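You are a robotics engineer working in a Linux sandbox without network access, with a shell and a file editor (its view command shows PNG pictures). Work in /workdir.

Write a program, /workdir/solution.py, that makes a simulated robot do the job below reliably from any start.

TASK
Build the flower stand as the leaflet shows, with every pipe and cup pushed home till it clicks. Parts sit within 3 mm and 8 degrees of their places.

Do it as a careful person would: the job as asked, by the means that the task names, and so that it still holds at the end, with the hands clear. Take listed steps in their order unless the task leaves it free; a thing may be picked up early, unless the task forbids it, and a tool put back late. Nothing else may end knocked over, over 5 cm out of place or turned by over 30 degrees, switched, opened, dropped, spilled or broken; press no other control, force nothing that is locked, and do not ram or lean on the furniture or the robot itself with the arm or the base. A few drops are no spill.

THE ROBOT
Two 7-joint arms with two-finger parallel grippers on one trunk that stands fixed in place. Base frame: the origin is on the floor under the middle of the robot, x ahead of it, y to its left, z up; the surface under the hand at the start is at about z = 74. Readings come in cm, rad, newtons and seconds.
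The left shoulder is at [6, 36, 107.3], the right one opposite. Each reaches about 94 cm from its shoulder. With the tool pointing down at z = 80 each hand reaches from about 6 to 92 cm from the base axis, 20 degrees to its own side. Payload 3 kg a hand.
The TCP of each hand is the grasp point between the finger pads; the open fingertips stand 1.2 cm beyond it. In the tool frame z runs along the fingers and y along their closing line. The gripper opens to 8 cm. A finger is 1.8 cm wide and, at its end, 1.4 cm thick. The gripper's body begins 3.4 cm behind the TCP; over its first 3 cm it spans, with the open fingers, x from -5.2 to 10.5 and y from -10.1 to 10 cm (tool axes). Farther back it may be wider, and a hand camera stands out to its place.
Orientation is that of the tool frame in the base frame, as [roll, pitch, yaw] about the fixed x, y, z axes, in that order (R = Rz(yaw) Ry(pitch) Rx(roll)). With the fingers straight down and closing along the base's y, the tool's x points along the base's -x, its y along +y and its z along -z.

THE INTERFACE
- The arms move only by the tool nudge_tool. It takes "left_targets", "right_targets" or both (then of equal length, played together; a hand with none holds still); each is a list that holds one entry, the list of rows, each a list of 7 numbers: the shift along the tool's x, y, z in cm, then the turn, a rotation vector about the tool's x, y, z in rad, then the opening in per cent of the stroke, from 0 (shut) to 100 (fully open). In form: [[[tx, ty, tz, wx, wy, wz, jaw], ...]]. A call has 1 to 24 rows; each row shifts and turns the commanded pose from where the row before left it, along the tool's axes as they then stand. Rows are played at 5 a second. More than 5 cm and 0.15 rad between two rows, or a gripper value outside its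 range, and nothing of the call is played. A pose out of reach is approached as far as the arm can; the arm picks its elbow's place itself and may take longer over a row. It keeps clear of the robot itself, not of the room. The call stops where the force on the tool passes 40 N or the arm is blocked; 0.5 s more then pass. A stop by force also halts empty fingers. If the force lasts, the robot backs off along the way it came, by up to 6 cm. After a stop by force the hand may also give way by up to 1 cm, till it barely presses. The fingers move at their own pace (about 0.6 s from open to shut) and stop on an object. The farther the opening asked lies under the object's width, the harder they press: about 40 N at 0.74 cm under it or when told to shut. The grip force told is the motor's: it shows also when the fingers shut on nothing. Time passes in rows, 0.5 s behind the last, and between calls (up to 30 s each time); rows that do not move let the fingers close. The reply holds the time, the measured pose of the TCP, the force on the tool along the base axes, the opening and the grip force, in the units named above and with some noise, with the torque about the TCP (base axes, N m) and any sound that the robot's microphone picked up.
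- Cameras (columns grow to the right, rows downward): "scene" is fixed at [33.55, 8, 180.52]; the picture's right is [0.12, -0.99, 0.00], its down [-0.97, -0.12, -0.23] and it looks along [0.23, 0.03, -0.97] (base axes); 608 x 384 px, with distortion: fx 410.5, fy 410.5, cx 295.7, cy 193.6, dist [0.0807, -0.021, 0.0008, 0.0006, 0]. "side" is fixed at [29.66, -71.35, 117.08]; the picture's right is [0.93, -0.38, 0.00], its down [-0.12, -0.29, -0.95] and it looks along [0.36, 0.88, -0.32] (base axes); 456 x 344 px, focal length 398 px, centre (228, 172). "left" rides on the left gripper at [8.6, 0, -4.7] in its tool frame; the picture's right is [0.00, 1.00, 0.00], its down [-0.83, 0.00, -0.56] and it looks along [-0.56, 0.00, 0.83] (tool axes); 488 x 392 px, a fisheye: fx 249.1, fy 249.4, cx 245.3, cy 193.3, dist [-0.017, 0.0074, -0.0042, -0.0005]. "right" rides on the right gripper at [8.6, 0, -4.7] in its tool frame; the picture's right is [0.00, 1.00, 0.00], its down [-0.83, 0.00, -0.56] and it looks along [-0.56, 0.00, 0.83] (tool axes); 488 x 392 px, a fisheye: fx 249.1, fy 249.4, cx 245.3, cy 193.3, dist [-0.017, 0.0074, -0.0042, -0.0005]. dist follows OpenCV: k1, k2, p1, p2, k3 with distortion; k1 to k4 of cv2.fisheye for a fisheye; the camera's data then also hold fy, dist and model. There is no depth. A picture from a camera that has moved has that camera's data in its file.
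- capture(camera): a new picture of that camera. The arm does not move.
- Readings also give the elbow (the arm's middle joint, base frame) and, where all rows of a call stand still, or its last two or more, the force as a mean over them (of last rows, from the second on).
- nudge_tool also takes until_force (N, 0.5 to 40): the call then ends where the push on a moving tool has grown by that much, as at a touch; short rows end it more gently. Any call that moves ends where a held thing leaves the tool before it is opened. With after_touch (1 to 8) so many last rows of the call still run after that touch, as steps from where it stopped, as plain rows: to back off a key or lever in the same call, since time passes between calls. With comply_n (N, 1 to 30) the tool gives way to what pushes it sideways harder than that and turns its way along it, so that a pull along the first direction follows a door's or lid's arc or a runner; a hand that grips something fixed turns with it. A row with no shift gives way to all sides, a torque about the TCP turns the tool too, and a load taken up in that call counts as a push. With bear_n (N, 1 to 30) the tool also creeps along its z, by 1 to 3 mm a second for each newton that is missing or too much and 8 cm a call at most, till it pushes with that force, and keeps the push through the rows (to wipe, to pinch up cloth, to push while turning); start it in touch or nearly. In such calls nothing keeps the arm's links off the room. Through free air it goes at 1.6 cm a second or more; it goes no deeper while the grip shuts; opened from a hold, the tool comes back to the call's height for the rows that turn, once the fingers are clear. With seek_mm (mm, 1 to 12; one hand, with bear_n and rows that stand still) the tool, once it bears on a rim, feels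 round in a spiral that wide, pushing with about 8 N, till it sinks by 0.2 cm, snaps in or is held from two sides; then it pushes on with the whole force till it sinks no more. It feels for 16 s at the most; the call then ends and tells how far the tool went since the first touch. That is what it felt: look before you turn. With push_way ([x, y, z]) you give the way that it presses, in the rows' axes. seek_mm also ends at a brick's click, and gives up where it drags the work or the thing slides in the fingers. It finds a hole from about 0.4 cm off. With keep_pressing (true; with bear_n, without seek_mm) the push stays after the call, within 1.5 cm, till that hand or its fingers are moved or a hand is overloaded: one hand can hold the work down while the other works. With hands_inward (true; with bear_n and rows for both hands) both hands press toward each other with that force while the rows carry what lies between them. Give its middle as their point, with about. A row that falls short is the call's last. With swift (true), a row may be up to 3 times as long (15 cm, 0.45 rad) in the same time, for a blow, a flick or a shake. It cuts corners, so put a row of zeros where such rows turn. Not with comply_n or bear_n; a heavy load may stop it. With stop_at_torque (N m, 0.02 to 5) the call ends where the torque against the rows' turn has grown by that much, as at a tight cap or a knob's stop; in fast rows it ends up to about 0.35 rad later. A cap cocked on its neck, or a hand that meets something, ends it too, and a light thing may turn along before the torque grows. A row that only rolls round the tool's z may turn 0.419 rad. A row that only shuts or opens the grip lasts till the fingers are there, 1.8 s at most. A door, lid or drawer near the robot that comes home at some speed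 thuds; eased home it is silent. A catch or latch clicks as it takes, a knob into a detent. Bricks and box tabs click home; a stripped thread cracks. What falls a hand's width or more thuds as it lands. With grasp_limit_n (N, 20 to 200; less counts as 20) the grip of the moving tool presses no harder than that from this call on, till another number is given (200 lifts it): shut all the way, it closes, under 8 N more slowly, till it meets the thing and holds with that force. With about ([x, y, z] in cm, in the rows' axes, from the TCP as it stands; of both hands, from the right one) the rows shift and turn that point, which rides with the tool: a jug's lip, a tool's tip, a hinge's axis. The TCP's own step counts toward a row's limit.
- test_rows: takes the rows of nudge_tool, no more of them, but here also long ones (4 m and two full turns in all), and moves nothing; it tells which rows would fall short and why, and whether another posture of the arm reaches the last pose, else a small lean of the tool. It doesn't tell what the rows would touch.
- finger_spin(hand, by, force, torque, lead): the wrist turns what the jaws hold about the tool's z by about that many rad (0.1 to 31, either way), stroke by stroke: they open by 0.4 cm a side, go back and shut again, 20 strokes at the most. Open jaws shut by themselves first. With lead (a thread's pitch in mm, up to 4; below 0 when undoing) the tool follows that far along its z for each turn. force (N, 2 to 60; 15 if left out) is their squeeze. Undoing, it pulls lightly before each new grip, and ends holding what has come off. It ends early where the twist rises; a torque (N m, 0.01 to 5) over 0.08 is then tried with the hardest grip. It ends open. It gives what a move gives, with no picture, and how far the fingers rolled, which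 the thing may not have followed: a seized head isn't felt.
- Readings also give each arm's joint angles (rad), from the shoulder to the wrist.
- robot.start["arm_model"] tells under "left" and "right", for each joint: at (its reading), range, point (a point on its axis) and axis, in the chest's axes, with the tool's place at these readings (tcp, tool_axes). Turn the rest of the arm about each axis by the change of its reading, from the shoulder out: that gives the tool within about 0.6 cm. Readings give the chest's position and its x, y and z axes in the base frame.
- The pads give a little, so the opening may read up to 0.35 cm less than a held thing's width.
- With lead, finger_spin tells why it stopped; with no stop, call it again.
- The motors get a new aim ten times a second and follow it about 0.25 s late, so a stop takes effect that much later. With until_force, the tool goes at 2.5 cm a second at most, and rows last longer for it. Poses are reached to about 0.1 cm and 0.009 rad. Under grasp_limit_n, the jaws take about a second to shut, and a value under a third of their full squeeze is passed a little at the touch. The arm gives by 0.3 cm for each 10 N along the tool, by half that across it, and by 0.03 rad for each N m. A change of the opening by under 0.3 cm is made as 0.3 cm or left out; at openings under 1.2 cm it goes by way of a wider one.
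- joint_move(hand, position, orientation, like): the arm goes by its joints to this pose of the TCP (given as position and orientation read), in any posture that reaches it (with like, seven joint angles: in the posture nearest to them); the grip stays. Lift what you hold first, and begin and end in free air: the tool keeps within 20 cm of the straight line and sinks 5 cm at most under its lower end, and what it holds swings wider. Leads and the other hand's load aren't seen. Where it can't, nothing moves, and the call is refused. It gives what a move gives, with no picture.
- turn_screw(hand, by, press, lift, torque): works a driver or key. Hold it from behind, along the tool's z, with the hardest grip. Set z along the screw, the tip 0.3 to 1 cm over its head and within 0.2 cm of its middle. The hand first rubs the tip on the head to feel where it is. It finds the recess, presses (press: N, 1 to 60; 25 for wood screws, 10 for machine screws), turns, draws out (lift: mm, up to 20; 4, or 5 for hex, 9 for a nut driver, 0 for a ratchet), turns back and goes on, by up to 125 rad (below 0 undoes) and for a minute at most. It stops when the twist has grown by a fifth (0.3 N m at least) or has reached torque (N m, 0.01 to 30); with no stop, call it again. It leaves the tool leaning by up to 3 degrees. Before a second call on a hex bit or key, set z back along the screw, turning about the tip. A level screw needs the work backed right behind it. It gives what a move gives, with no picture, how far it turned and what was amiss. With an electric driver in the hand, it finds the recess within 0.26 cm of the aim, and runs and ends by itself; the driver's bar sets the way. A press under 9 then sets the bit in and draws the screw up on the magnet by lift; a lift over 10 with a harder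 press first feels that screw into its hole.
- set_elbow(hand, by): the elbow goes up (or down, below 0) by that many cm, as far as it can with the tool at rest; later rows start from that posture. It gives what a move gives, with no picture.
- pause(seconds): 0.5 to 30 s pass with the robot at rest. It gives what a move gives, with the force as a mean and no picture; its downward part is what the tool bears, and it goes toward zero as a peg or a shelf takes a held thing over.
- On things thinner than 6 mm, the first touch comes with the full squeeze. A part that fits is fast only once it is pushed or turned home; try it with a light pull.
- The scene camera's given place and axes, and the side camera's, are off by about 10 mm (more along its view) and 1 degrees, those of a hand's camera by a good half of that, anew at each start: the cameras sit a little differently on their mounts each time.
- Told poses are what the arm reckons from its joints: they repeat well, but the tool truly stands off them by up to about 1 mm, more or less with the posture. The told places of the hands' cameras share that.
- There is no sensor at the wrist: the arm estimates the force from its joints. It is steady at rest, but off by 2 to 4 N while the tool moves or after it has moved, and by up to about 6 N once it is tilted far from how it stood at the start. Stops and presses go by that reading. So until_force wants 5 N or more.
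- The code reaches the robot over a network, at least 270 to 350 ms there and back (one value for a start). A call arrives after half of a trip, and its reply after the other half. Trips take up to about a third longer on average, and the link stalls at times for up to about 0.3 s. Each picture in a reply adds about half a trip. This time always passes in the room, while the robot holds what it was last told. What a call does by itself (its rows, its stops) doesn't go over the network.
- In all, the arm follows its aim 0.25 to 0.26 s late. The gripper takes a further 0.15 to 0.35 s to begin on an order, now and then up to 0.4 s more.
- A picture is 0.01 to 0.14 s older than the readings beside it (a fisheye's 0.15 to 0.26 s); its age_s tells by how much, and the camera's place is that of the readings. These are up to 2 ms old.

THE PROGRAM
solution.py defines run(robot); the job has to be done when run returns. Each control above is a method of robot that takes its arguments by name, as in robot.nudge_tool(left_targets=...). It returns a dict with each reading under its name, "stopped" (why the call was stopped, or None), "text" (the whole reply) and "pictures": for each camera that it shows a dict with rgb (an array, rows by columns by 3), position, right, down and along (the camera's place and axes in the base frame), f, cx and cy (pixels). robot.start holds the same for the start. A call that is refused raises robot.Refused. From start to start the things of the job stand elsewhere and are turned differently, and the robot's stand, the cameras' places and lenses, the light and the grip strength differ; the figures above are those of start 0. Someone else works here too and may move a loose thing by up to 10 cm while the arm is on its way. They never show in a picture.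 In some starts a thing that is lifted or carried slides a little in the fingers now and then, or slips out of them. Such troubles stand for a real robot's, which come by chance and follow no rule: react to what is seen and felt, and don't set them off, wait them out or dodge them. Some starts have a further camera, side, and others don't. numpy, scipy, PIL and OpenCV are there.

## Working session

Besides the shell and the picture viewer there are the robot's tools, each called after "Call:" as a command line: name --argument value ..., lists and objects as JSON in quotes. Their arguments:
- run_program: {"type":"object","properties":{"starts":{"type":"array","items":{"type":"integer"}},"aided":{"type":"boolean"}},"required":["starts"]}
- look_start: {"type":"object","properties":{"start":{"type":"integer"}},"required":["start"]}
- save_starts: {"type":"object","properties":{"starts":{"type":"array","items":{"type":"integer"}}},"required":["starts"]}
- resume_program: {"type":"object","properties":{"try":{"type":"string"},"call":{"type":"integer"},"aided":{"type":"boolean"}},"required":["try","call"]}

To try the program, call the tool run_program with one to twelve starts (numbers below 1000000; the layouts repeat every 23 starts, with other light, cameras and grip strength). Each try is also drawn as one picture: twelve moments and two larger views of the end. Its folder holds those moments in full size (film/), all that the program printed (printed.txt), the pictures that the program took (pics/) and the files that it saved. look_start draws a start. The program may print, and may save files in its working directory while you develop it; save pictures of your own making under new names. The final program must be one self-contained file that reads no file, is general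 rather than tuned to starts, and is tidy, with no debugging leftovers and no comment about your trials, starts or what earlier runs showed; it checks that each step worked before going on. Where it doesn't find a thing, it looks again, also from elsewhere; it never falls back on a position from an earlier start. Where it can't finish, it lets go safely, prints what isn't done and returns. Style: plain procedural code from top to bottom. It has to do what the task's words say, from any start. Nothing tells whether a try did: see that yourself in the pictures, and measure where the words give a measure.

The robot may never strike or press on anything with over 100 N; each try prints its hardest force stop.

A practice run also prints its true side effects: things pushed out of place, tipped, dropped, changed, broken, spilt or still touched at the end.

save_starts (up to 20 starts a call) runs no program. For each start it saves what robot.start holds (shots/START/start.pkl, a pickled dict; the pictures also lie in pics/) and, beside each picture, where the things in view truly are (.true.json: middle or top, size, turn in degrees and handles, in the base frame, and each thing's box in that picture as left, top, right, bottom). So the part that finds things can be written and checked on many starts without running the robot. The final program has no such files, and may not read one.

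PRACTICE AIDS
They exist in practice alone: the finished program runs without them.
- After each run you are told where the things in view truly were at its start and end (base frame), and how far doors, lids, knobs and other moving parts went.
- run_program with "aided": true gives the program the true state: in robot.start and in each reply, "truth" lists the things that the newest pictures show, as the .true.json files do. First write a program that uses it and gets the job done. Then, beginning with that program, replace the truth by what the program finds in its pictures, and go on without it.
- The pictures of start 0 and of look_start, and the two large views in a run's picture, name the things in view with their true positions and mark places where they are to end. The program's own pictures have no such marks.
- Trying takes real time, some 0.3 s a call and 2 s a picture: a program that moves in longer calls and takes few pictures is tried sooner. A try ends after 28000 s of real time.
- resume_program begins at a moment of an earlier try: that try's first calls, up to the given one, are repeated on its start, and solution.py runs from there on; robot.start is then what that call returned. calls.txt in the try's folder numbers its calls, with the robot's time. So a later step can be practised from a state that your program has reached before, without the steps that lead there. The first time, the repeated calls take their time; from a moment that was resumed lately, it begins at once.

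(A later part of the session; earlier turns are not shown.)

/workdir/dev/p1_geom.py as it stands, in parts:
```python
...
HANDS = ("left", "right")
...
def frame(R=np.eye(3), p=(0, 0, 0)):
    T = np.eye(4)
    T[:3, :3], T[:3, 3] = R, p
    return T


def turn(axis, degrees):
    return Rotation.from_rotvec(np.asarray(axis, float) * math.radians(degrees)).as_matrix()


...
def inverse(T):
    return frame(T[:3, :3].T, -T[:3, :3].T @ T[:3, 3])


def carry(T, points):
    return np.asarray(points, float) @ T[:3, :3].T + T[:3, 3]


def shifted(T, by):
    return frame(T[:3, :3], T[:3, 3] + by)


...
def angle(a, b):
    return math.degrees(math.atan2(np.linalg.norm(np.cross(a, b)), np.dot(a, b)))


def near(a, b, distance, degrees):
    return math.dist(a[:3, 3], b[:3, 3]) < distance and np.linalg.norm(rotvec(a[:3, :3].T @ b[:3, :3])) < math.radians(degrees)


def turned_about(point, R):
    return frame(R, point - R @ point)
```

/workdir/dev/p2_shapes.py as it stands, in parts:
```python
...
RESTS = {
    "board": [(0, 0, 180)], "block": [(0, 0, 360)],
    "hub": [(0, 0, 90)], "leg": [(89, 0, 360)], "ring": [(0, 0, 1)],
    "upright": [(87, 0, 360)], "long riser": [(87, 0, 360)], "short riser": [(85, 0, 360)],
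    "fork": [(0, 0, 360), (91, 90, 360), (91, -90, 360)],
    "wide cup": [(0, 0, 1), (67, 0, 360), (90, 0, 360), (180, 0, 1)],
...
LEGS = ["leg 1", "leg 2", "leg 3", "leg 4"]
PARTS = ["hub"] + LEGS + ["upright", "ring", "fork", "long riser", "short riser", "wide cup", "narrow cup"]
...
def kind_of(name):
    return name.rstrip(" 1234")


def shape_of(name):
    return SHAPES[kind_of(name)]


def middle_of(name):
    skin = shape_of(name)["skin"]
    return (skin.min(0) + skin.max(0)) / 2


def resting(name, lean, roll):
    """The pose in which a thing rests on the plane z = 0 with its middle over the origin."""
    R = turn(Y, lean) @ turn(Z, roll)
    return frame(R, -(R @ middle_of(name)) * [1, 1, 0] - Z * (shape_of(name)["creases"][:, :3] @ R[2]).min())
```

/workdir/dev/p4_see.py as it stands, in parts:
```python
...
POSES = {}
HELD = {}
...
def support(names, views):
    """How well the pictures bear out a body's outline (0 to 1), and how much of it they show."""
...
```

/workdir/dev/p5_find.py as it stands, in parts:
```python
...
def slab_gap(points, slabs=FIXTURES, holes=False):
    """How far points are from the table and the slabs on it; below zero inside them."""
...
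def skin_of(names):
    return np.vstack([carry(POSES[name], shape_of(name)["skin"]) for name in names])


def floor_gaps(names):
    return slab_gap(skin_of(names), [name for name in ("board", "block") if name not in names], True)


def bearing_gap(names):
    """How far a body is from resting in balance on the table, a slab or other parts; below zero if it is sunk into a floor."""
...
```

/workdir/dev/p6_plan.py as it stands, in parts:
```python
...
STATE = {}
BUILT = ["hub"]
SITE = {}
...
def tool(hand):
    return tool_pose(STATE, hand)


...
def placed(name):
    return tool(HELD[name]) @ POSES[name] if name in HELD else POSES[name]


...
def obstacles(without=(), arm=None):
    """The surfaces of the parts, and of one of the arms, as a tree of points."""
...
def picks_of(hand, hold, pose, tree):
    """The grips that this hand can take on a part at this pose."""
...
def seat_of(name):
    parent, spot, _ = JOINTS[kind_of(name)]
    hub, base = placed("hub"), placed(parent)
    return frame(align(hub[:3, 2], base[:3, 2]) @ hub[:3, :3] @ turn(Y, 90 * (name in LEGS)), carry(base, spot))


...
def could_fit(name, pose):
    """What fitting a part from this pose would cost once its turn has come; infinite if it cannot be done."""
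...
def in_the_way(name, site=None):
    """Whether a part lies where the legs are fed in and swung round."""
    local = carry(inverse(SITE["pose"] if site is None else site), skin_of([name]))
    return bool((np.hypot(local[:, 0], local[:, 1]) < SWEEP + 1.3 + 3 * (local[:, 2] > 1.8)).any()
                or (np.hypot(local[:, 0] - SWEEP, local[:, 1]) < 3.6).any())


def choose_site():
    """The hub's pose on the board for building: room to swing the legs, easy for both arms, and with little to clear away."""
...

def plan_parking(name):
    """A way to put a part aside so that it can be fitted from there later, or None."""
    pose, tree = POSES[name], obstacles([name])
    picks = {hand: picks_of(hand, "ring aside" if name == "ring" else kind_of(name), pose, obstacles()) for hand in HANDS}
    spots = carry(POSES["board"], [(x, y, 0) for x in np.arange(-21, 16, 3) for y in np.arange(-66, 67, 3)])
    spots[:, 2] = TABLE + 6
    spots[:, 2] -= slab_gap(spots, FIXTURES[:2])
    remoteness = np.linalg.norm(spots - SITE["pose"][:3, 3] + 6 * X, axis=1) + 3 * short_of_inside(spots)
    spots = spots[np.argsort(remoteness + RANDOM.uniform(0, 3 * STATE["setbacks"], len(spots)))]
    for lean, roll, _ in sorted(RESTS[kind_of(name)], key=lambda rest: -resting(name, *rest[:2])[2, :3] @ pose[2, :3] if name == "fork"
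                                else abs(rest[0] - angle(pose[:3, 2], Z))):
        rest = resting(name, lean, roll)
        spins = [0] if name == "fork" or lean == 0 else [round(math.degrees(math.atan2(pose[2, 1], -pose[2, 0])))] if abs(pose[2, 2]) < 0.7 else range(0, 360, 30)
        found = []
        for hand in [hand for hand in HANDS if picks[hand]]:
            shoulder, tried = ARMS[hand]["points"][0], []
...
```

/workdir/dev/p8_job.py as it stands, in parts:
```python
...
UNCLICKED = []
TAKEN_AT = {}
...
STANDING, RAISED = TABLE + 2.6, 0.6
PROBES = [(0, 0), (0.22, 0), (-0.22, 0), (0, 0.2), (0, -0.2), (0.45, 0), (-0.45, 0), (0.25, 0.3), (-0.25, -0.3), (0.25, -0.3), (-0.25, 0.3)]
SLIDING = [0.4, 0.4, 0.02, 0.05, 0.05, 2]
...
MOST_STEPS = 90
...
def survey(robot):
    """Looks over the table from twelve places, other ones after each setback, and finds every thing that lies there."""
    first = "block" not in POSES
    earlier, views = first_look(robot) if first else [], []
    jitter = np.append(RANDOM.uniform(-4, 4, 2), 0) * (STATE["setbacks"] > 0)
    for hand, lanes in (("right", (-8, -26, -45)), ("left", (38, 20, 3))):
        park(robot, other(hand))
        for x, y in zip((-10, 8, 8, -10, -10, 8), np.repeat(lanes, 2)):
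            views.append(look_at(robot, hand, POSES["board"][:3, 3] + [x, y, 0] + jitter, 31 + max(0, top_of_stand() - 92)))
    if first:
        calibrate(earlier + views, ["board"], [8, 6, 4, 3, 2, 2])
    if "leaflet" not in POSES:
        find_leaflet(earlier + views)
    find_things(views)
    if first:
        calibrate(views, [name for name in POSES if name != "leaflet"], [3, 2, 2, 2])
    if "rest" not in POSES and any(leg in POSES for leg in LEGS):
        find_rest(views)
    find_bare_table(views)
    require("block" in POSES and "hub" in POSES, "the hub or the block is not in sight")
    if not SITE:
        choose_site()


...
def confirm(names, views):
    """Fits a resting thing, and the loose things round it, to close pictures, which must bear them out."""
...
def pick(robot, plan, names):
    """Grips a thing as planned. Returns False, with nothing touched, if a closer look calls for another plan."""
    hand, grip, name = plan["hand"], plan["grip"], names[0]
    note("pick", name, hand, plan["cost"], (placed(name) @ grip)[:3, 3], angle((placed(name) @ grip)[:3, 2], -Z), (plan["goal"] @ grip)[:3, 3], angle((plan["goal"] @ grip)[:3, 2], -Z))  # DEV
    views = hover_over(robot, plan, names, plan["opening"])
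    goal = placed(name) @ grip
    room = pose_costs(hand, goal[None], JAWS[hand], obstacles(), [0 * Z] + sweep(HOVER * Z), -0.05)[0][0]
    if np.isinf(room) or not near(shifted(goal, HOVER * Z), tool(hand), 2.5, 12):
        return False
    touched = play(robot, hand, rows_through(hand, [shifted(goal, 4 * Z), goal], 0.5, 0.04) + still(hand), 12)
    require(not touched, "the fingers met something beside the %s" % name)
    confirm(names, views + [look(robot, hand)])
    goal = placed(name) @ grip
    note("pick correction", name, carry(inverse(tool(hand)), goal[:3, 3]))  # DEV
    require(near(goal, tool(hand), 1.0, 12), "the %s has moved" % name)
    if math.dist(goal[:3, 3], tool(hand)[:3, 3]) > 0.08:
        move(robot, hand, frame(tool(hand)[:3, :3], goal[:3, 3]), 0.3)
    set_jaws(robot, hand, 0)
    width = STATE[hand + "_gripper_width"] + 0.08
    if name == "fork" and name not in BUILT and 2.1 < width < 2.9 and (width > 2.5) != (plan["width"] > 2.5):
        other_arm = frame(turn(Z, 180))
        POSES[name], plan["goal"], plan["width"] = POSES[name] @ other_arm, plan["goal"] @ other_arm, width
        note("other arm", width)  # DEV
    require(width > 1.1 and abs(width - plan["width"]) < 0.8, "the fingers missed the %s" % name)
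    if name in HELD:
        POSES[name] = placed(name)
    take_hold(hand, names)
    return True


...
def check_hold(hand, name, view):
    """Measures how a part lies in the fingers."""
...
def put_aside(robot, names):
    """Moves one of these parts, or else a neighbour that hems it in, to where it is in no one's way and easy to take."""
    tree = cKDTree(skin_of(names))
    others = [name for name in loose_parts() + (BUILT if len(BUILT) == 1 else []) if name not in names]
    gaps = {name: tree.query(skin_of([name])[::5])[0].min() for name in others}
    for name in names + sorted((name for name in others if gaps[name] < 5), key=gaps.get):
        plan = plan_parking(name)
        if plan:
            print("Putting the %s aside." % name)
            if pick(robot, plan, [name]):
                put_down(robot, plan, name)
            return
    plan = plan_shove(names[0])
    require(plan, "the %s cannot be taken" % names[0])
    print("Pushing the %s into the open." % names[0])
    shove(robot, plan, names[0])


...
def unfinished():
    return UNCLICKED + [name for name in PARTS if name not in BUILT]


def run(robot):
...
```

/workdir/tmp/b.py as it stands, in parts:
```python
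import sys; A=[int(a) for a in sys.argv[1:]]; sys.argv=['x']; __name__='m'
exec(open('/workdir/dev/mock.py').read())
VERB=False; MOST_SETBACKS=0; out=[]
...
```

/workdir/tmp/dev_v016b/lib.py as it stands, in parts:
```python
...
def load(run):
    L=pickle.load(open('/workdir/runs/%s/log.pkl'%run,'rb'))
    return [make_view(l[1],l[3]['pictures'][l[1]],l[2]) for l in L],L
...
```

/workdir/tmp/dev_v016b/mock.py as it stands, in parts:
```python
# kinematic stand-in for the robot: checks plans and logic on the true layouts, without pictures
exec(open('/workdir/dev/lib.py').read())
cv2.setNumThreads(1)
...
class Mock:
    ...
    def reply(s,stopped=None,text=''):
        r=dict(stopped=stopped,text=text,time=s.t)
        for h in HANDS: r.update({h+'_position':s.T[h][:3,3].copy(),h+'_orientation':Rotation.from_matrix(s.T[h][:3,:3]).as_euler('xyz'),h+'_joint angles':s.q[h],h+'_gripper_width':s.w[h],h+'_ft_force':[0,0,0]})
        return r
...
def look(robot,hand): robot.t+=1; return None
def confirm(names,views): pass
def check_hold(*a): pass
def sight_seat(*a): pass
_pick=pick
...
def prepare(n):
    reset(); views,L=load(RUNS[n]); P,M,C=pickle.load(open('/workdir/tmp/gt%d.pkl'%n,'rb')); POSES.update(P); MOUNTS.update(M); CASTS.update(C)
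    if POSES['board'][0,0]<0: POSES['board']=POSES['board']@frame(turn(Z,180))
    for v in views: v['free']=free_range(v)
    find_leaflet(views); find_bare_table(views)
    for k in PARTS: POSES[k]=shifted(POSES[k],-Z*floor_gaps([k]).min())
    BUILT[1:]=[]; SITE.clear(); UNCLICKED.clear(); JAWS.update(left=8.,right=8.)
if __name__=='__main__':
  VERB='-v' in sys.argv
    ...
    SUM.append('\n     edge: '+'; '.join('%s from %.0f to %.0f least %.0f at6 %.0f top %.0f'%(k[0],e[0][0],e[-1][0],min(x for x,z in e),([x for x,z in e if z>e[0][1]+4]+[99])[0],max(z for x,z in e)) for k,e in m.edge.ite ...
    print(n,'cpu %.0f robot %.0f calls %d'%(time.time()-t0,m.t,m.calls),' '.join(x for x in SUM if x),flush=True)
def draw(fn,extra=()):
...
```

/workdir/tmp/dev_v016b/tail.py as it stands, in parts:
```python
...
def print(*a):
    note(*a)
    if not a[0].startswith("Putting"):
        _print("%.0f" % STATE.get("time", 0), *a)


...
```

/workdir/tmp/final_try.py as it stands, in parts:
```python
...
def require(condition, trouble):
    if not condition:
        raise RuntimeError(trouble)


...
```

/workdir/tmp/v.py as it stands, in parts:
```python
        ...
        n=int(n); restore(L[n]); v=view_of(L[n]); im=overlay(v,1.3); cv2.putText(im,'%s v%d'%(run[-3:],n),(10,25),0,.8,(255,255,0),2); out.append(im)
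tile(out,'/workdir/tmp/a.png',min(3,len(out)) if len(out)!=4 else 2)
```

```bash
cd /workdir; python3 - <<'EOF'
def sub(p,*pairs):
    p='/workdir/dev/'+p; s=open(p).read()
    for a,b in pairs:
        assert s.count(a)==1,(a,s.count(a))
        s=s.replace(a,b)
    open(p,'w').write(s)
sub('p8_job.py',('''    confirm(names, views + [look(robot, hand)])
    goal = placed(name) @ grip
''','''    views.append(look(robot, hand))
    confirm(names, views)
    goal, (share, length) = placed(name) @ grip, support(names, views[-1:])
'''),('''require(near(goal, tool(hand), 1.0, 12), "the %s has moved" % name)''','''require(near(goal, tool(hand), 1.0, 12) and (share > 0.24 or length < 60), "the %s has moved" % name)'''),
('PROBES = [(0, 0), (0.22, 0), (-0.22, 0), (0, 0.2), (0, -0.2), (0.45, 0), (-0.45, 0), (0.25, 0.3), (-0.25, -0.3), (0.25, -0.3), (-0.25, 0.3)]',
 'PROBES = [(0, 0), (-0.22, 0), (0.22, 0), (-0.45, 0), (0.45, 0), (0, 0.2), (0, -0.2),\n          (-0.25, 0.3), (-0.25, -0.3), (0.25, 0.3), (0.25, -0.3)]'))
s=open('/workdir/dev/mock.py').read()
s=s.replace("def check_hold(*a): pass","def check_hold(*a): pass\ndef support(*a): return 1,100")
open('/workdir/dev/mock.py','w').write(s)
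EOF
cat > dev/mock2.py <<'EOF'
# planner test on layouts recombined from the known ones
src=open('/workdir/dev/mock.py').read(); exec(src.replace("if __name__=='__main__':","if False:"))
MOST_SETBACKS=4
GT=[pickle.load(open('/workdir/tmp/gt%d.pkl'%n,'rb'))[0] for n in range(23)]
for P in GT:
    if P['board'][0,0]<0: P['board']=P['board']@frame(turn(Z,180))
LOOSE=[k for k in PARTS if k not in LEGS]
def reach(k,T): m=carry(T,middle_of(k)); return min(math.dist(m[:2],(6,36*s)) for s in (1,-1))
FAR={k:max(reach(k,P[k]) for P in GT) for k in LOOSE}
def mix(seed):
    r=np.random.default_rng(seed); n=int(r.integers(23)); prepare(n)
    for k in LOOSE: del POSES[k]
    for k in LOOSE:
        for _ in range(200):
            P=GT[r.integers(23)]; T=POSES['board']@inverse(P['board'])@P[k]
            m=carry(T,middle_of(k)); loc=carry(inverse(POSES['board']),m)
            if abs(loc[0])<11 and -11<loc[1]<12: T=shifted(turned_about(m,turn(Z,r.uniform(0,360)))@T,np.r_[r.uniform(-2,2,2),0])
            sk=carry(T,shape_of(k)['skin'])
            if reach(k,T)<FAR[k]+1 and obstacles().query(sk)[0].min()>0.25 and slab_gap(sk,['leaflet','rest']).min()>-0.1 and slab_gap(sk,['board','block'],True).min()>-0.4: break
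        POSES[k]=T; POSES[k]=shifted(T,-Z*floor_gaps([k]).min())
    return n
if __name__=='__main__':
  VERB='-v' in sys.argv
  for seed in [int(a) for a in sys.argv[1:] if a.isdigit()]:
    n=mix(seed); SUM=[]; t0=time.time(); m=Mock(n); _print=print
    if VERB: draw('/workdir/tmp/a.png')
    else: print=lambda *a: SUM.append('[%s]'%a[0]) if not a[0].startswith(('Putting','The fl')) else None
    run(m); print=_print
    print(seed,'L%d'%n,'cpu %.0f robot %.0f'%(time.time()-t0,m.t),' '.join(x for x in SUM if x) if STATE['setbacks'] or unfinished() else 'ok',flush=True)
EOF
export OMP_NUM_THREADS=1
(python3 dev/mock2.py $(seq 0 39) > tmp/m1.txt 2>&1 &); (python3 dev/mock2.py $(seq 40 79) > tmp/m2.txt 2>&1 &); sleep 560; cat tmp/m1.txt tmp/m2.txt
```

```text
0 L19 cpu 25 robot 559 ok
1 L10 cpu 40 robot 648 ok
2 L19 cpu 35 robot 672 ok
3 L18 cpu 41 robot 691 ok
4 L16 cpu 33 robot 669 ok
5 L15 cpu 46 robot 669 ok
6 L10 cpu 37 robot 617 ok
7 L21 cpu 29 robot 575 ok
8 L16 cpu 35 robot 632 ok
9 L9 cpu 33 robot 669 ok
10 L17 cpu 39 robot 649 ok
11 L3 cpu 26 robot 586 ok
12 L14 cpu 38 robot 647 ok
13 L20 cpu 44 robot 619 ok
14 L3 cpu 42 robot 671 ok
40 L12 cpu 44 robot 652 ok
41 L15 cpu 33 robot 584 ok
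42 L2 cpu 26 robot 620 ok
43 L11 cpu 27 robot 641 ok
44 L15 cpu 158 robot 2128 site [2. 2.] 75 | na:2.3 > ri:4.0 > hu:0.4 > hu:0.9 le.0.8 up:1.7 ri:1.6 fo:0.4 fo:0.5 lo:1.5 na:1.1 > na:1.1 > na:1.1 > na:1.1 > na:1.1 > na:1.1 > na:1.1 > na:1.1 > na:1.1 > na:1.1 > na:1.1 > na:1.1 > na:1.1 > na:1.1 > na:1.1 > na:1.1 > na:1.1 > na:1.1 > na:1.1 > na:1.1 > na:1.1 > na:1.1 > na:1.1 > na:1.1 > na:1.1 > na:1.1 > na:1.1 > na:1.1 > na:1.1 > na:1.1 > na:1.1 > na:1.1 > na:1.1 > na:1.1 > na:1.1 > na:1.1 > na:1.1 > na:1.1 > na:1.1 > na:1.1 > na:1.1 > na:1.1 > na:1.1 > na:1.1 > na:1.1 > na:1.1 > na:1.1 > na:1.1 > na:1.1 > na:1.1 > na:1.1 > na:1.1 > na:1.1 > na:1.1 > na:1.1 > na:1.1 > na:1.1 > na:1.1 > na:1.1 > na:1.1 > na:1.1 > na:1.1 > na:1.1 > na:1.1 > na:1.1 > na:1.1 > na:1.1 > na:1.1 > na:1.1 > na:1.1 > na:1.1 > na:1.1 > na:1.1 > na:1.1 > na:1.1 > na:1.1 > na:1.1 > [Not done: short riser, wide cup, narrow cup.]
45 L21 cpu 39 robot 640 ok
46 L11 cpu 31 robot 622 ok
```

```bash
sleep 575; cd /workdir; cat tmp/m1.txt tmp/m2.txt | grep -v 'ok$' | grep -v '^44 ' | cut -c1-500; cat tmp/m1.txt tmp/m2.txt | wc -l
```

```text
17 L17 cpu 220 robot 2167 site [-0.  2.] 90 | up:3.4 > lo:3.8 > ri.4.6 > hu.0.3 > hu:0.9 le.0.7 up:1.7 ri.1.6 fo:0.3 fo.0.5 lo:1.1 na:1.4 > na:1.0 > na:1.0 > na:1.0 > na:1.0 > na:1.0 > na:1.0 > na:1.0 > na:1.0 > na:1.0 > na:1.0 > na:1.0 > na:1.0 > na:1.0 > na:1.0 > na:1.0 > na:1.0 > na:1.0 > na:1.0 > na:1.0 > na:1.0 > na:1.0 > na:1.0 > na:1.0 > na:1.0 > na:1.0 > na:1.0 > na:1.0 > na:1.0 > na:1.0 > na:1.0 > na:1.0 > na:1.0 > na:1.0 > na:1.0 > na:1.0 > na:1.0 > na:1.0 > na:1.0 > na:1.0 > na:1.0 > 
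47 L2 cpu 505 robot 2234 site [-4.  1.] 90 | fo.4.8 > lo.3.6 > hu.0.3 > hu:0.9 le.0.6 up:6.3 > up:2.5 ri.2.1 fo.1.5 fo.0.5 lo.1.1 wi:0.8 > wi:0.6 > wi:0.6 > wi:0.6 > wi:0.6 > wi:0.6 > wi:0.6 > wi:0.6 > wi:0.6 > wi:0.6 > wi:0.6 > wi:0.6 > wi:0.6 > wi:0.6 > wi:0.6 > wi:0.6 > wi:0.6 > wi:0.6 > wi:0.6 > wi:0.6 > wi:0.6 > wi:0.6 > wi:0.6 > wi:0.6 > wi:0.6 > wi:0.6 > wi:0.6 > wi:0.6 > wi:0.6 > wi:0.6 > wi:0.6 > wi:0.6 > wi:0.6 > wi:0.6 > wi:0.6 > wi:0.6 > wi:0.6 > wi:0.6 > wi:0.6 > wi:0.6 > wi:0.6 > w
39
```

```bash
sleep 560; cd /workdir; cat tmp/m1.txt tmp/m2.txt | grep -v 'ok$' | grep -v '^44 ' | cut -c1-500; cat tmp/m1.txt tmp/m2.txt | wc -l; awk '$6>760' tmp/m1.txt tmp/m2.txt | cut -c1-40
```

```text
17 L17 cpu 220 robot 2167 site [-0.  2.] 90 | up:3.4 > lo:3.8 > ri.4.6 > hu.0.3 > hu:0.9 le.0.7 up:1.7 ri.1.6 fo:0.3 fo.0.5 lo:1.1 na:1.4 > na:1.0 > na:1.0 > na:1.0 > na:1.0 > na:1.0 > na:1.0 > na:1.0 > na:1.0 > na:1.0 > na:1.0 > na:1.0 > na:1.0 > na:1.0 > na:1.0 > na:1.0 > na:1.0 > na:1.0 > na:1.0 > na:1.0 > na:1.0 > na:1.0 > na:1.0 > na:1.0 > na:1.0 > na:1.0 > na:1.0 > na:1.0 > na:1.0 > na:1.0 > na:1.0 > na:1.0 > na:1.0 > na:1.0 > na:1.0 > na:1.0 > na:1.0 > na:1.0 > na:1.0 > na:1.0 > na:1.0 > 
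24 L8 cpu 264 robot 2171 site [-0.  1.] 90 | na.1.5 > up.2.8 > ri.3.4 > hu.0.3 > hu:0.9 le.0.7 up.1.2 ri.1.6 fo:2.9 > fo:1.4 fo.0.5 lo:2.0 na.1.0 > na.1.0 > na.1.0 > na.1.0 > na.1.0 > na.1.0 > na.1.0 > na.1.0 > na.1.0 > na.1.0 > na.1.0 > na.1.0 > na.1.0 > na.1.0 > na.1.0 > na.1.0 > na.1.0 > na.1.0 > na.1.0 > na.1.0 > na.1.0 > na.1.0 > na.1.0 > na.1.0 > na.1.0 > na.1.0 > na.1.0 > na.1.0 > na.1.0 > na.1.0 > na.1.0 > na.1.0 > na.1.0 > na.1.0 > na.1.0 > na.1.0 > na.1.0 > na.1.0 > na.1.0 > na.1.0 > n
25 L11 cpu 136 robot 2176 site [-2.  1.] 90 | na:1.7 > ri.7.7 > hu.0.3 > hu:0.9 le.0.6 up.1.0 ri.1.6 fo:0.6 fo.0.5 lo:2.0 na:1.6 > na:1.6 > na:1.6 > na:1.6 > na:1.6 > na:1.6 > na:1.6 > na:1.6 > na:1.6 > na:1.6 > na:1.6 > na:1.6 > na:1.6 > na:1.6 > na:1.6 > na:1.6 > na:1.6 > na:1.6 > na:1.6 > na:1.6 > na:1.6 > na:1.6 > na:1.6 > na:1.6 > na:1.6 > na:1.6 > na:1.6 > na:1.6 > na:1.6 > na:1.6 > na:1.6 > na:1.6 > na:1.6 > na:1.6 > na:1.6 > na:1.6 > na:1.6 > na:1.6 > na:1.6 > na:1.6 > na:1.6 > na:1.6 > 
47 L2 cpu 505 robot 2234 site [-4.  1.] 90 | fo.4.8 > lo.3.6 > hu.0.3 > hu:0.9 le.0.6 up:6.3 > up:2.5 ri.2.1 fo.1.5 fo.0.5 lo.1.1 wi:0.8 > wi:0.6 > wi:0.6 > wi:0.6 > wi:0.6 > wi:0.6 > wi:0.6 > wi:0.6 > wi:0.6 > wi:0.6 > wi:0.6 > wi:0.6 > wi:0.6 > wi:0.6 > wi:0.6 > wi:0.6 > wi:0.6 > wi:0.6 > wi:0.6 > wi:0.6 > wi:0.6 > wi:0.6 > wi:0.6 > wi:0.6 > wi:0.6 > wi:0.6 > wi:0.6 > wi:0.6 > wi:0.6 > wi:0.6 > wi:0.6 > wi:0.6 > wi:0.6 > wi:0.6 > wi:0.6 > wi:0.6 > wi:0.6 > wi:0.6 > wi:0.6 > wi:0.6 > wi:0.6 > w
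59
17 L17 cpu 220 robot 2167 site [-0.  2.]
24 L8 cpu 264 robot 2171 site [-0.  1.] 
25 L11 cpu 136 robot 2176 site [-2.  1.]
44 L15 cpu 158 robot 2128 site [2. 2.] 7
47 L2 cpu 505 robot 2234 site [-4.  1.] 
```

```bash
cd /workdir; pkill -f mock2.py; python3 - <<'EOF'
def sub(p,*pairs):
    p='/workdir/dev/'+p; s=open(p).read()
    for a,b in pairs:
        assert s.count(a)==1,(a,s.count(a))
        s=s.replace(a,b)
    open(p,'w').write(s)
sub('p6_plan.py',('''def plan_parking(name):
    """A way to put a part aside so that it can be fitted from there later, or None."""''','''def plan_parking(name, shunned):
    """A way to put a part aside, well away from the shunned parts, so that it can be fitted from there later, or None."""'''),
('''    remoteness =''','''    spots = spots[obstacles([part for part in PARTS if part not in shunned]).query(spots)[0] > 13]
    remoteness ='''))
sub('p8_job.py',('''plan = plan_parking(name)''','''plan = plan_parking(name, [] if name in names else names)'''))
s=open('/workdir/dev/mock2.py').read()
s=s.replace("MOST_SETBACKS=4","MOST_SETBACKS=4; MOST_STEPS=34").replace("if STATE['setbacks'] or unfinished() else 'ok'","if STATE['setbacks'] or unfinished() or m.t>760 else 'ok'")
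open('/workdir/dev/mock2.py','w').write(s)
EOF
export OMP_NUM_THREADS=1
(python3 dev/mock2.py 17 24 25 $(seq 30 39) $(seq 80 119) > tmp/m1.txt 2>&1 &); (python3 dev/mock2.py 44 47 $(seq 68 79) $(seq 120 159) > tmp/m2.txt 2>&1 &); sleep 570; cat tmp/m1.txt tmp/m2.txt | cut -c1-500
```

```text
17 L17 cpu 52 robot 734 ok
24 L8 cpu 52 robot 778 site [-0.  1.] 90 | na.1.5 > up.2.8 > ri.3.4 > hu.0.3 > hu:0.9 le.0.7 up.1.2 ri.1.6 fo:2.9 > fo:1.4 fo.0.5 lo:2.0 na.4.0 > [Pushing the short riser into the open.] shove [-1.  0.  0.] 11.0 4.7 sh.3.4 > sh:1.0 wi:0.5 na.2.4
25 L11 cpu 45 robot 692 ok
30 L2 cpu 51 robot 709 ok
31 L12 cpu 54 robot 711 ok
32 L20 cpu 41 robot 656 ok
33 L20 cpu 35 robot 647 ok
34 L1 cpu 51 robot 696 ok
35 L2 cpu 33 robot 662 ok
36 L8 cpu 37 robot 647 ok
37 L3 cpu 35 robot 634 ok
38 L5 cpu 27 robot 619 ok
39 L22 cpu 27 robot 623 ok
44 L15 cpu 49 robot 679 ok
47 L2 cpu 45 robot 728 ok
68 L11 cpu 47 robot 684 ok
69 L1 cpu 41 robot 606 ok
70 L14 cpu 40 robot 584 ok
71 L21 cpu 44 robot 679 ok
72 L21 cpu 45 robot 727 ok
73 L18 cpu 28 robot 589 ok
74 L4 cpu 34 robot 605 ok
75 L15 cpu 46 robot 726 ok
76 L13 cpu 41 robot 636 ok
77 L1 cpu 48 robot 720 ok
78 L16 cpu 22 robot 592 ok
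```

```bash
cd /workdir; cat > dev/mock3.py <<'EOF'
# planner test: at a random stage the due part lies somewhere else (as after a drop); only that part's fitting is played
src=open('/workdir/dev/mock2.py').read(); exec(src.replace("\nif __name__=='__main__':","\nif False:"))
MOST_STEPS=14
def stage(seed):
    r=np.random.default_rng(seed); n=int(r.integers(23)); prepare(n); m=Mock(n); STATE.update(m.reply(),clicks=0,setbacks=0); choose_site()
    due=PARTS[r.choice([1,2,3,4,5,5,6,6,7,7,8,8,9,9,10,10,11,11])]
    for k in LOOSE[1:]:
        if in_the_way(k) and PARTS.index(k)>PARTS.index(due): del POSES[k]
    POSES['hub']=SITE['pose']
    for k in PARTS[1:PARTS.index(due)]:
        POSES[k]=seat_of(k); BUILT.append(k)
        if k in LEGS: POSES['hub']=POSES['hub']@frame(turn(Z,-90))
    home=carry(POSES.pop(due),middle_of(due)); tree=obstacles(); mode=r.integers(3)
    for _ in range(2000):
        lean,roll,_=RESTS[kind_of(due)][r.integers(len(RESTS[kind_of(due)]))]
        if due=='fork' and lean==0 or 'cup' in due and lean==0 and r.random()<0.8: continue
        c=(home if mode==0 else SITE['pose'][:3,3] if mode==1 else home+(SITE['pose'][:3,3]-home)*r.random())+np.r_[r.normal(0,7,2),0]
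        T=frame(turn(Z,r.uniform(0,360)),[c[0],c[1],80])@resting(due,lean,roll); POSES[due]=T; g=floor_gaps([due])
        T=POSES[due]=shifted(T,-Z*(skin_of([due])[:,2]-np.maximum(74,np.maximum(np.where(slab_gap(skin_of([due])*[1,1,0]+[0,0,74.5],['board'])<0,74.9,0),np.where(slab_gap(skin_of([due])*[1,1,0]+[0,0,75.7],['block'])<0,76.5,0)))).min())
        sk=skin_of([due]); loc=carry(inverse(POSES['board']),c)
        if tree.query(sk)[0].min()>0.15 and slab_gap(sk,['leaflet','rest']).min()>0 and bearing_gap([due])<0.4 and loc[0]>-19 and reach(due,T)<88: break
    return n,m,due
if __name__=='__main__':
  VERB='-v' in sys.argv; ALL=list(PARTS)
  for seed in [int(a) for a in sys.argv[1:] if a.isdigit()]:
    n,m,due=stage(seed); SUM=[]; t0=time.time(); _print=print
    def unfinished(): return UNCLICKED+[due]*(due not in BUILT)
    where=carry(inverse(SITE['pose']),carry(POSES[due],middle_of(due))); info='%s r=%.0f lean %.0f at %s'%(due,np.hypot(*where[:2]),angle(POSES[due][:3,2],Z),carry(POSES[due],middle_of(due)).round(0))
    if VERB: draw('/workdir/tmp/a.png')
    else: print=lambda *a: SUM.append('[%s]'%a[0]) if not a[0].startswith(('Putting','The fl')) else None
    run(m); print=_print
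    print(seed,'L%d'%n,'FAIL' if unfinished() else 'set' if STATE['setbacks'] else 'ok',info,'cpu %.0f'%(time.time()-t0),' '.join(x for x in SUM if x)[:400],flush=True)
    HELD.clear(); TAKEN_AT.clear()
EOF
sleep 540; cat tmp/m1.txt tmp/m2.txt | grep -v 'ok$' | cut -c1-500; cat tmp/m1.txt tmp/m2.txt | wc -l
```

```text
24 L8 cpu 52 robot 778 site [-0.  1.] 90 | na.1.5 > up.2.8 > ri.3.4 > hu.0.3 > hu:0.9 le.0.7 up.1.2 ri.1.6 fo:2.9 > fo:1.4 fo.0.5 lo:2.0 na.4.0 > [Pushing the short riser into the open.] shove [-1.  0.  0.] 11.0 4.7 sh.3.4 > sh:1.0 wi:0.5 na.2.4
54
```

```bash
cd /workdir; sleep 570; cat tmp/m1.txt tmp/m2.txt | grep -v 'ok$' | cut -c1-400; cat tmp/m1.txt tmp/m2.txt | wc -l
```

```text
24 L8 cpu 52 robot 778 site [-0.  1.] 90 | na.1.5 > up.2.8 > ri.3.4 > hu.0.3 > hu:0.9 le.0.7 up.1.2 ri.1.6 fo:2.9 > fo:1.4 fo.0.5 lo:2.0 na.4.0 > [Pushing the short riser into the open.] shove [-1.  0.  0.] 11.0 4.7 sh.3.4 > sh:1.0 wi:0.5 na.2.4
94 L1 cpu 74 robot 774 site [4. 5.] 60 | wi:1.0 > ri:3.1 > hu.0.3 > hu:0.9 le.0.8 [Pushing the upright into the open.] shove [ 0. -1.  0.] 3.5 2.5 up:4.5 > up:1.4 ri:1.6 fo:3.5 fo.0.5 lo:0.8 na:1.9 > wi:1.0 > [Pushing the short riser into the open.] shove [-1. -0.  0.] 11.0 3.9 sh.0.9 wi.0.4 na:0.6
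97 L3 cpu 96 robot 414 site [-4.  4.] 105 | wi:1.5 > up.3.3 > ri.3.6 > hu:1.0 le.0.7 up.1.4 ri.1.6 [Setback: the fork cannot be taken.] [Setback: the fork cannot be taken.] [Setback: the fork cannot be taken.] [Setback: the fork cannot be taken.] [Setback: the fork cannot be taken.] [Not done: fork, long riser, short riser, wide cup, narrow cup.]
74
```

```bash
cd /workdir; export OMP_NUM_THREADS=1; cat > tmp/q.py <<'EOF'
src=open('/workdir/dev/mock2.py').read(); exec(src.replace("\nif __name__=='__main__':","\nif False:"))
n=mix(int(sys.argv[1])); m=Mock(n); STATE.update(m.reply(),clicks=0,setbacks=0); choose_site()
k=sys.argv[2]; print(POSES['board'][:3,3],carry(POSES[k],middle_of(k)),angle(POSES[k][:3,2],Z),reach(k,POSES[k]),FAR)
for h in HANDS:
    p=picks_of(h,kind_of(k),POSES[k],obstacles()); print(h,p and (len(p['cost']),p['cost'].min()))
print(could_fit(k,POSES[k])); draw('/workdir/tmp/a.png')
EOF
python3 tmp/q.py 97 fork
```

```text
[71.04  9.96 74.37] [83.27  3.31 76.17] 91.11296696704342 83.89832815315941 {'hub': 77.36192080532318, 'upright': 78.7062833063357, 'ring': 88.44065608490445, 'fork': 87.87578041630815, 'long riser': 76.02497879783907, 'short riser': 69.14167052176354, 'wide cup': 75.461872925787, 'narrow cup': 75.51566072920295}
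left (24, np.float64(1.0013548217958348))
right (5, np.float64(2.8736734767147327))
inf
```

View /workdir/tmp/a.png

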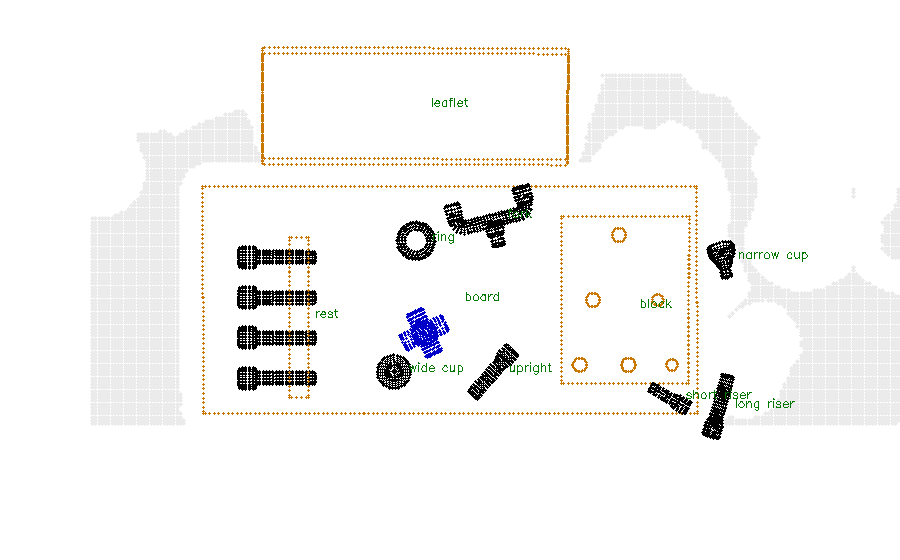

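```bash
cd /workdir; export OMP_NUM_THREADS=1; cat tmp/m1.txt tmp/m2.txt | grep -v 'ok$' | cut -c1-300 | tail -n +4; cat > tmp/q.py <<'EOF'
src=open('/workdir/dev/mock2.py').read(); exec(src.replace("\nif __name__=='__main__':","\nif False:"))
n=mix(int(sys.argv[1])); m=Mock(n); SUM=[]; VERB=False; MOST_SETBACKS=0; run(m)
k=sys.argv[2]; draw('/workdir/tmp/a.png')
pickle.dump((n,dict(POSES),list(BUILT),dict(SITE)),open('/workdir/tmp/state.pkl','wb'))
for h in HANDS:
    p=picks_of(h,kind_of(k),POSES[k],obstacles()); print(h,p and (len(p['cost']),p['cost'].min()))
_b,_c=best_plan,could_fit; inner=[0]
def best_plan(h,name,picks,goals,*a):
    r=_b(h,name,picks,goals,*a)
    if not inner[0]: print(h[0],carry(goals[0],middle_of(name))[:2].round(0),'-' if r is None else '%.1f'%r['cost'],end='; ')
    return r
def could_fit(*a):
    inner[0]=1; r=_c(*a); inner[0]=0; print('fit',r,end='; '); return r
print(plan_parking(k,[]))
EOF
python3 tmp/q.py 97 fork | cut -c1-2500
```

```text
Putting the wide cup aside.
Putting the upright aside.
Putting the ring aside.
Setback: the fork cannot be taken.
Not done: fork, long riser, short riser, wide cup, narrow cup.
left None
right None
None
```

View /workdir/tmp/a.png

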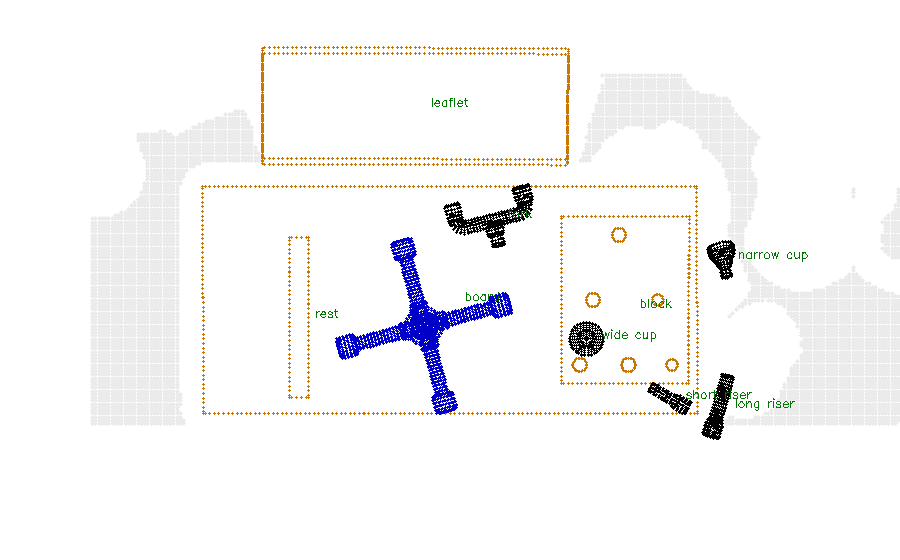

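```bash
cd /workdir; export OMP_NUM_THREADS=1; cat tmp/m1.txt tmp/m2.txt | grep -v 'ok$' | cut -c1-300 | tail -n +4;  cat tmp/m1.txt tmp/m2.txt | wc -l; pkill -f mock2.py
(python3 dev/mock3.py $(seq 0 99) > tmp/m1.txt 2>&1 &); (python3 dev/mock3.py $(seq 100 199) > tmp/m2.txt 2>&1 &); sleep 570; cat tmp/m1.txt tmp/m2.txt | grep -v ' ok ' | cut -c1-200; cat tmp/m1.txt tmp/m2.txt | wc -l
```

```text
79
25 L11 FAIL leg 3 r=9 lean 89 at [64. 12. 77.] cpu 11 > > [Setback: the left hand cannot bring a leg to the hub.] > [Setback: the left hand cannot bring a leg to the hub.] > [Setback: the left hand ca
29 L21 FAIL leg 1 r=15 lean 89 at [53. 11. 76.] cpu 13 le:3.6 > hu:0.9 [Setback: the left hand cannot bring a leg to the hub.] hu.0.3 > hu:1.0 [Setback: the left hand cannot bring a leg to the hub.] h
36 L8 FAIL leg 4 r=10 lean 89 at [76.  0. 77.] cpu 11 > > [Setback: the left hand cannot bring a leg to the hub.] > [Setback: the left hand cannot bring a leg to the hub.] > [Setback: the left hand ca
42 L2 FAIL short riser r=9 lean 85 at [63. 11. 76.] cpu 13 [Setback: the short riser cannot be taken.] [Setback: the short riser cannot be taken.] [Setback: the short riser cannot be taken.] [Setback:
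102 L10 FAIL leg 3 r=9 lean 89 at [59.  5. 77.] cpu 14 > > [Setback: the left hand cannot bring a leg to the hub.] > [Setback: the left hand cannot bring a leg to the hub.] > [Setback: the left hand c
110 L13 FAIL narrow cup r=16 lean 180 at [70.  4. 78.] cpu 91 na:6.7 [Setback: a pose is out of the right arm's reach.] [Setback: the narrow cup cannot be taken.] [Setback: the narrow cup cannot be ta
111 L10 FAIL leg 3 r=11 lean 89 at [68. 23. 77.] cpu 15 > > [Setback: the left hand cannot bring a leg to the hub.] > [Setback: the left hand cannot bring a leg to the hub.] > [Setback: the left hand 
119 L9 FAIL narrow cup r=6 lean 90 at [48.  7. 77.] cpu 15 [Setback: the narrow cup cannot be taken.] [Setback: the narrow cup cannot be taken.] [Setback: the narrow cup cannot be taken.] [Setback: th
67
```

```bash
cd /workdir; for d in runs/01[2-7]_*; do grep -h -B60 'TEXT.*left the tool' $d/notes.txt 2>/dev/null | awk -v d=${d#runs/} '/ pick [a-z]/ && !/correction/ {p=$0} /TEXT.*left the tool/ {split(p,a," "); print d, $1, a[1], a[4], a[5]}' | while read r t t0 n1 n2; do echo -n "$r $n1 $n2 t=$t: "; awk -v t=$t '$1>t-14 && $1<t+0.6' $d/moves.txt | tail -2 | sed 's/.*rows \([0-9]*\).* p \(\[[^]]*\]\).*/\1 \2/' | tr '\n' ' '; echo; done; done; sleep 420; cat tmp/m1.txt tmp/m2.txt | grep -v ' ok ' | cut -c1-130; cat tmp/m1.txt tmp/m2.txt | wc -l
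```

```text
012_start120 upright left t=92: 6 [54.56, -4.0, 84.04] 16 [61.49, 39.86, 83.08] 
012_start120 upright left t=522: 2 [62.31, 37.33, 76.31] 6 [62.28, 37.32, 83.26] 
012_start120 ring left t=631: 16 [84.66, 22.27, 75.95] 2 [84.67, 22.28, 75.94] 
013_start135 ring left t=507: 2 [79.32, 21.44, 76.32] 6 [79.33, 21.49, 83.26] 
013_start135 long riser t=719: 2 [40.85, -15.01, 76.49] 6 [40.82, -15.05, 83.47] 
014_start163 narrow cup t=106: 2 [75.77, -9.35, 77.8] 6 [75.76, -9.36, 84.83] 
014_start170 ring right t=105: 2 [60.32, 15.65, 76.67] 6 [60.34, 15.6, 83.6] 
014_start170 fork right t=589: 2 [66.05, -15.36, 82.07] 2 [66.06, -15.37, 82.07] 
014_start182 narrow cup t=151: 6 [68.53, 5.98, 84.82] 17 [66.32, 55.67, 83.85] 
014_start183 fork right t=831: 2 [65.02, -16.36, 77.07] 2 [65.02, -16.36, 77.07] 
015_start192 ring left t=201: 2 [76.29, 16.86, 76.67] 6 [76.3, 16.77, 83.66] 
015_start192 narrow cup t=1338: 2 [62.45, -38.42, 76.3] 6 [62.48, -38.4, 83.23] 
015_start196 narrow cup t=1155: 2 [41.72, 21.42, 77.3] 6 [41.78, 21.34, 84.3] 
015_start199 ring right t=195: 2 [82.06, -3.78, 76.65] 6 [82.07, -3.76, 83.62] 
016_start211 wide cup t=105: 2 [54.44, 4.97, 79.67] 6 [54.47, 4.95, 86.7] 
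016_start211 ring left t=408: 2 [74.01, 16.49, 76.71] 6 [74.03, 16.57, 83.67] 
016_start219 hub right t=213: 16 [35.7, 9.62, 79.4] 2 [35.7, 9.62, 79.4] 
017_start248 ring left t=142: 2 [86.5, 7.26, 76.66] 6 [86.46, 7.25, 83.65] 
017_start248 ring left t=583: 2 [86.06, 24.46, 76.86] 6 [86.06, 24.53, 83.85] 
25 L11 FAIL leg 3 r=9 lean 89 at [64. 12. 77.] cpu 11 > > [Setback: the left hand cannot bring a leg to the hub.] > [Setback: the 
29 L21 FAIL leg 1 r=15 lean 89 at [53. 11. 76.] cpu 13 le:3.6 > hu:0.9 [Setback: the left hand cannot bring a leg to the hub.] hu.
36 L8 FAIL leg 4 r=10 lean 89 at [76.  0. 77.] cpu 11 > > [Setback: the left hand cannot bring a leg to the hub.] > [Setback: the 
42 L2 FAIL short riser r=9 lean 85 at [63. 11. 76.] cpu 13 [Setback: the short riser cannot be taken.] [Setback: the short riser c
43 L11 FAIL long riser r=12 lean 87 at [83.  3. 76.] cpu 45 [Setback: the long riser cannot be taken.] [Setback: the long riser ca
57 L1 FAIL short riser r=10 lean 85 at [79. -1. 76.] cpu 25 [Setback: the short riser cannot be taken.] [Setback: the short riser 
65 L4 FAIL leg 1 r=14 lean 89 at [70. -6. 77.] cpu 16 le:1.9 > hu:0.9 [Setback: the left hand cannot bring a leg to the hub.] hu:0
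102 L10 FAIL leg 3 r=9 lean 89 at [59.  5. 77.] cpu 14 > > [Setback: the left hand cannot bring a leg to the hub.] > [Setback: the
110 L13 FAIL narrow cup r=16 lean 180 at [70.  4. 78.] cpu 91 na:6.7 [Setback: a pose is out of the right arm's reach.] [Setback: 
111 L10 FAIL leg 3 r=11 lean 89 at [68. 23. 77.] cpu 15 > > [Setback: the left hand cannot bring a leg to the hub.] > [Setback: th
119 L9 FAIL narrow cup r=6 lean 90 at [48.  7. 77.] cpu 15 [Setback: the narrow cup cannot be taken.] [Setback: the narrow cup can
127 L11 FAIL leg 2 r=11 lean 89 at [61. 10. 76.] cpu 17 > [Setback: the left hand cannot bring a leg to the hub.] > [Setback: the 
142 L0 FAIL leg 1 r=5 lean 89 at [69. 15. 77.] cpu 14 le.3.5 > hu:0.9 [Setback: the left hand cannot bring a leg to the hub.] hu.0
120
```

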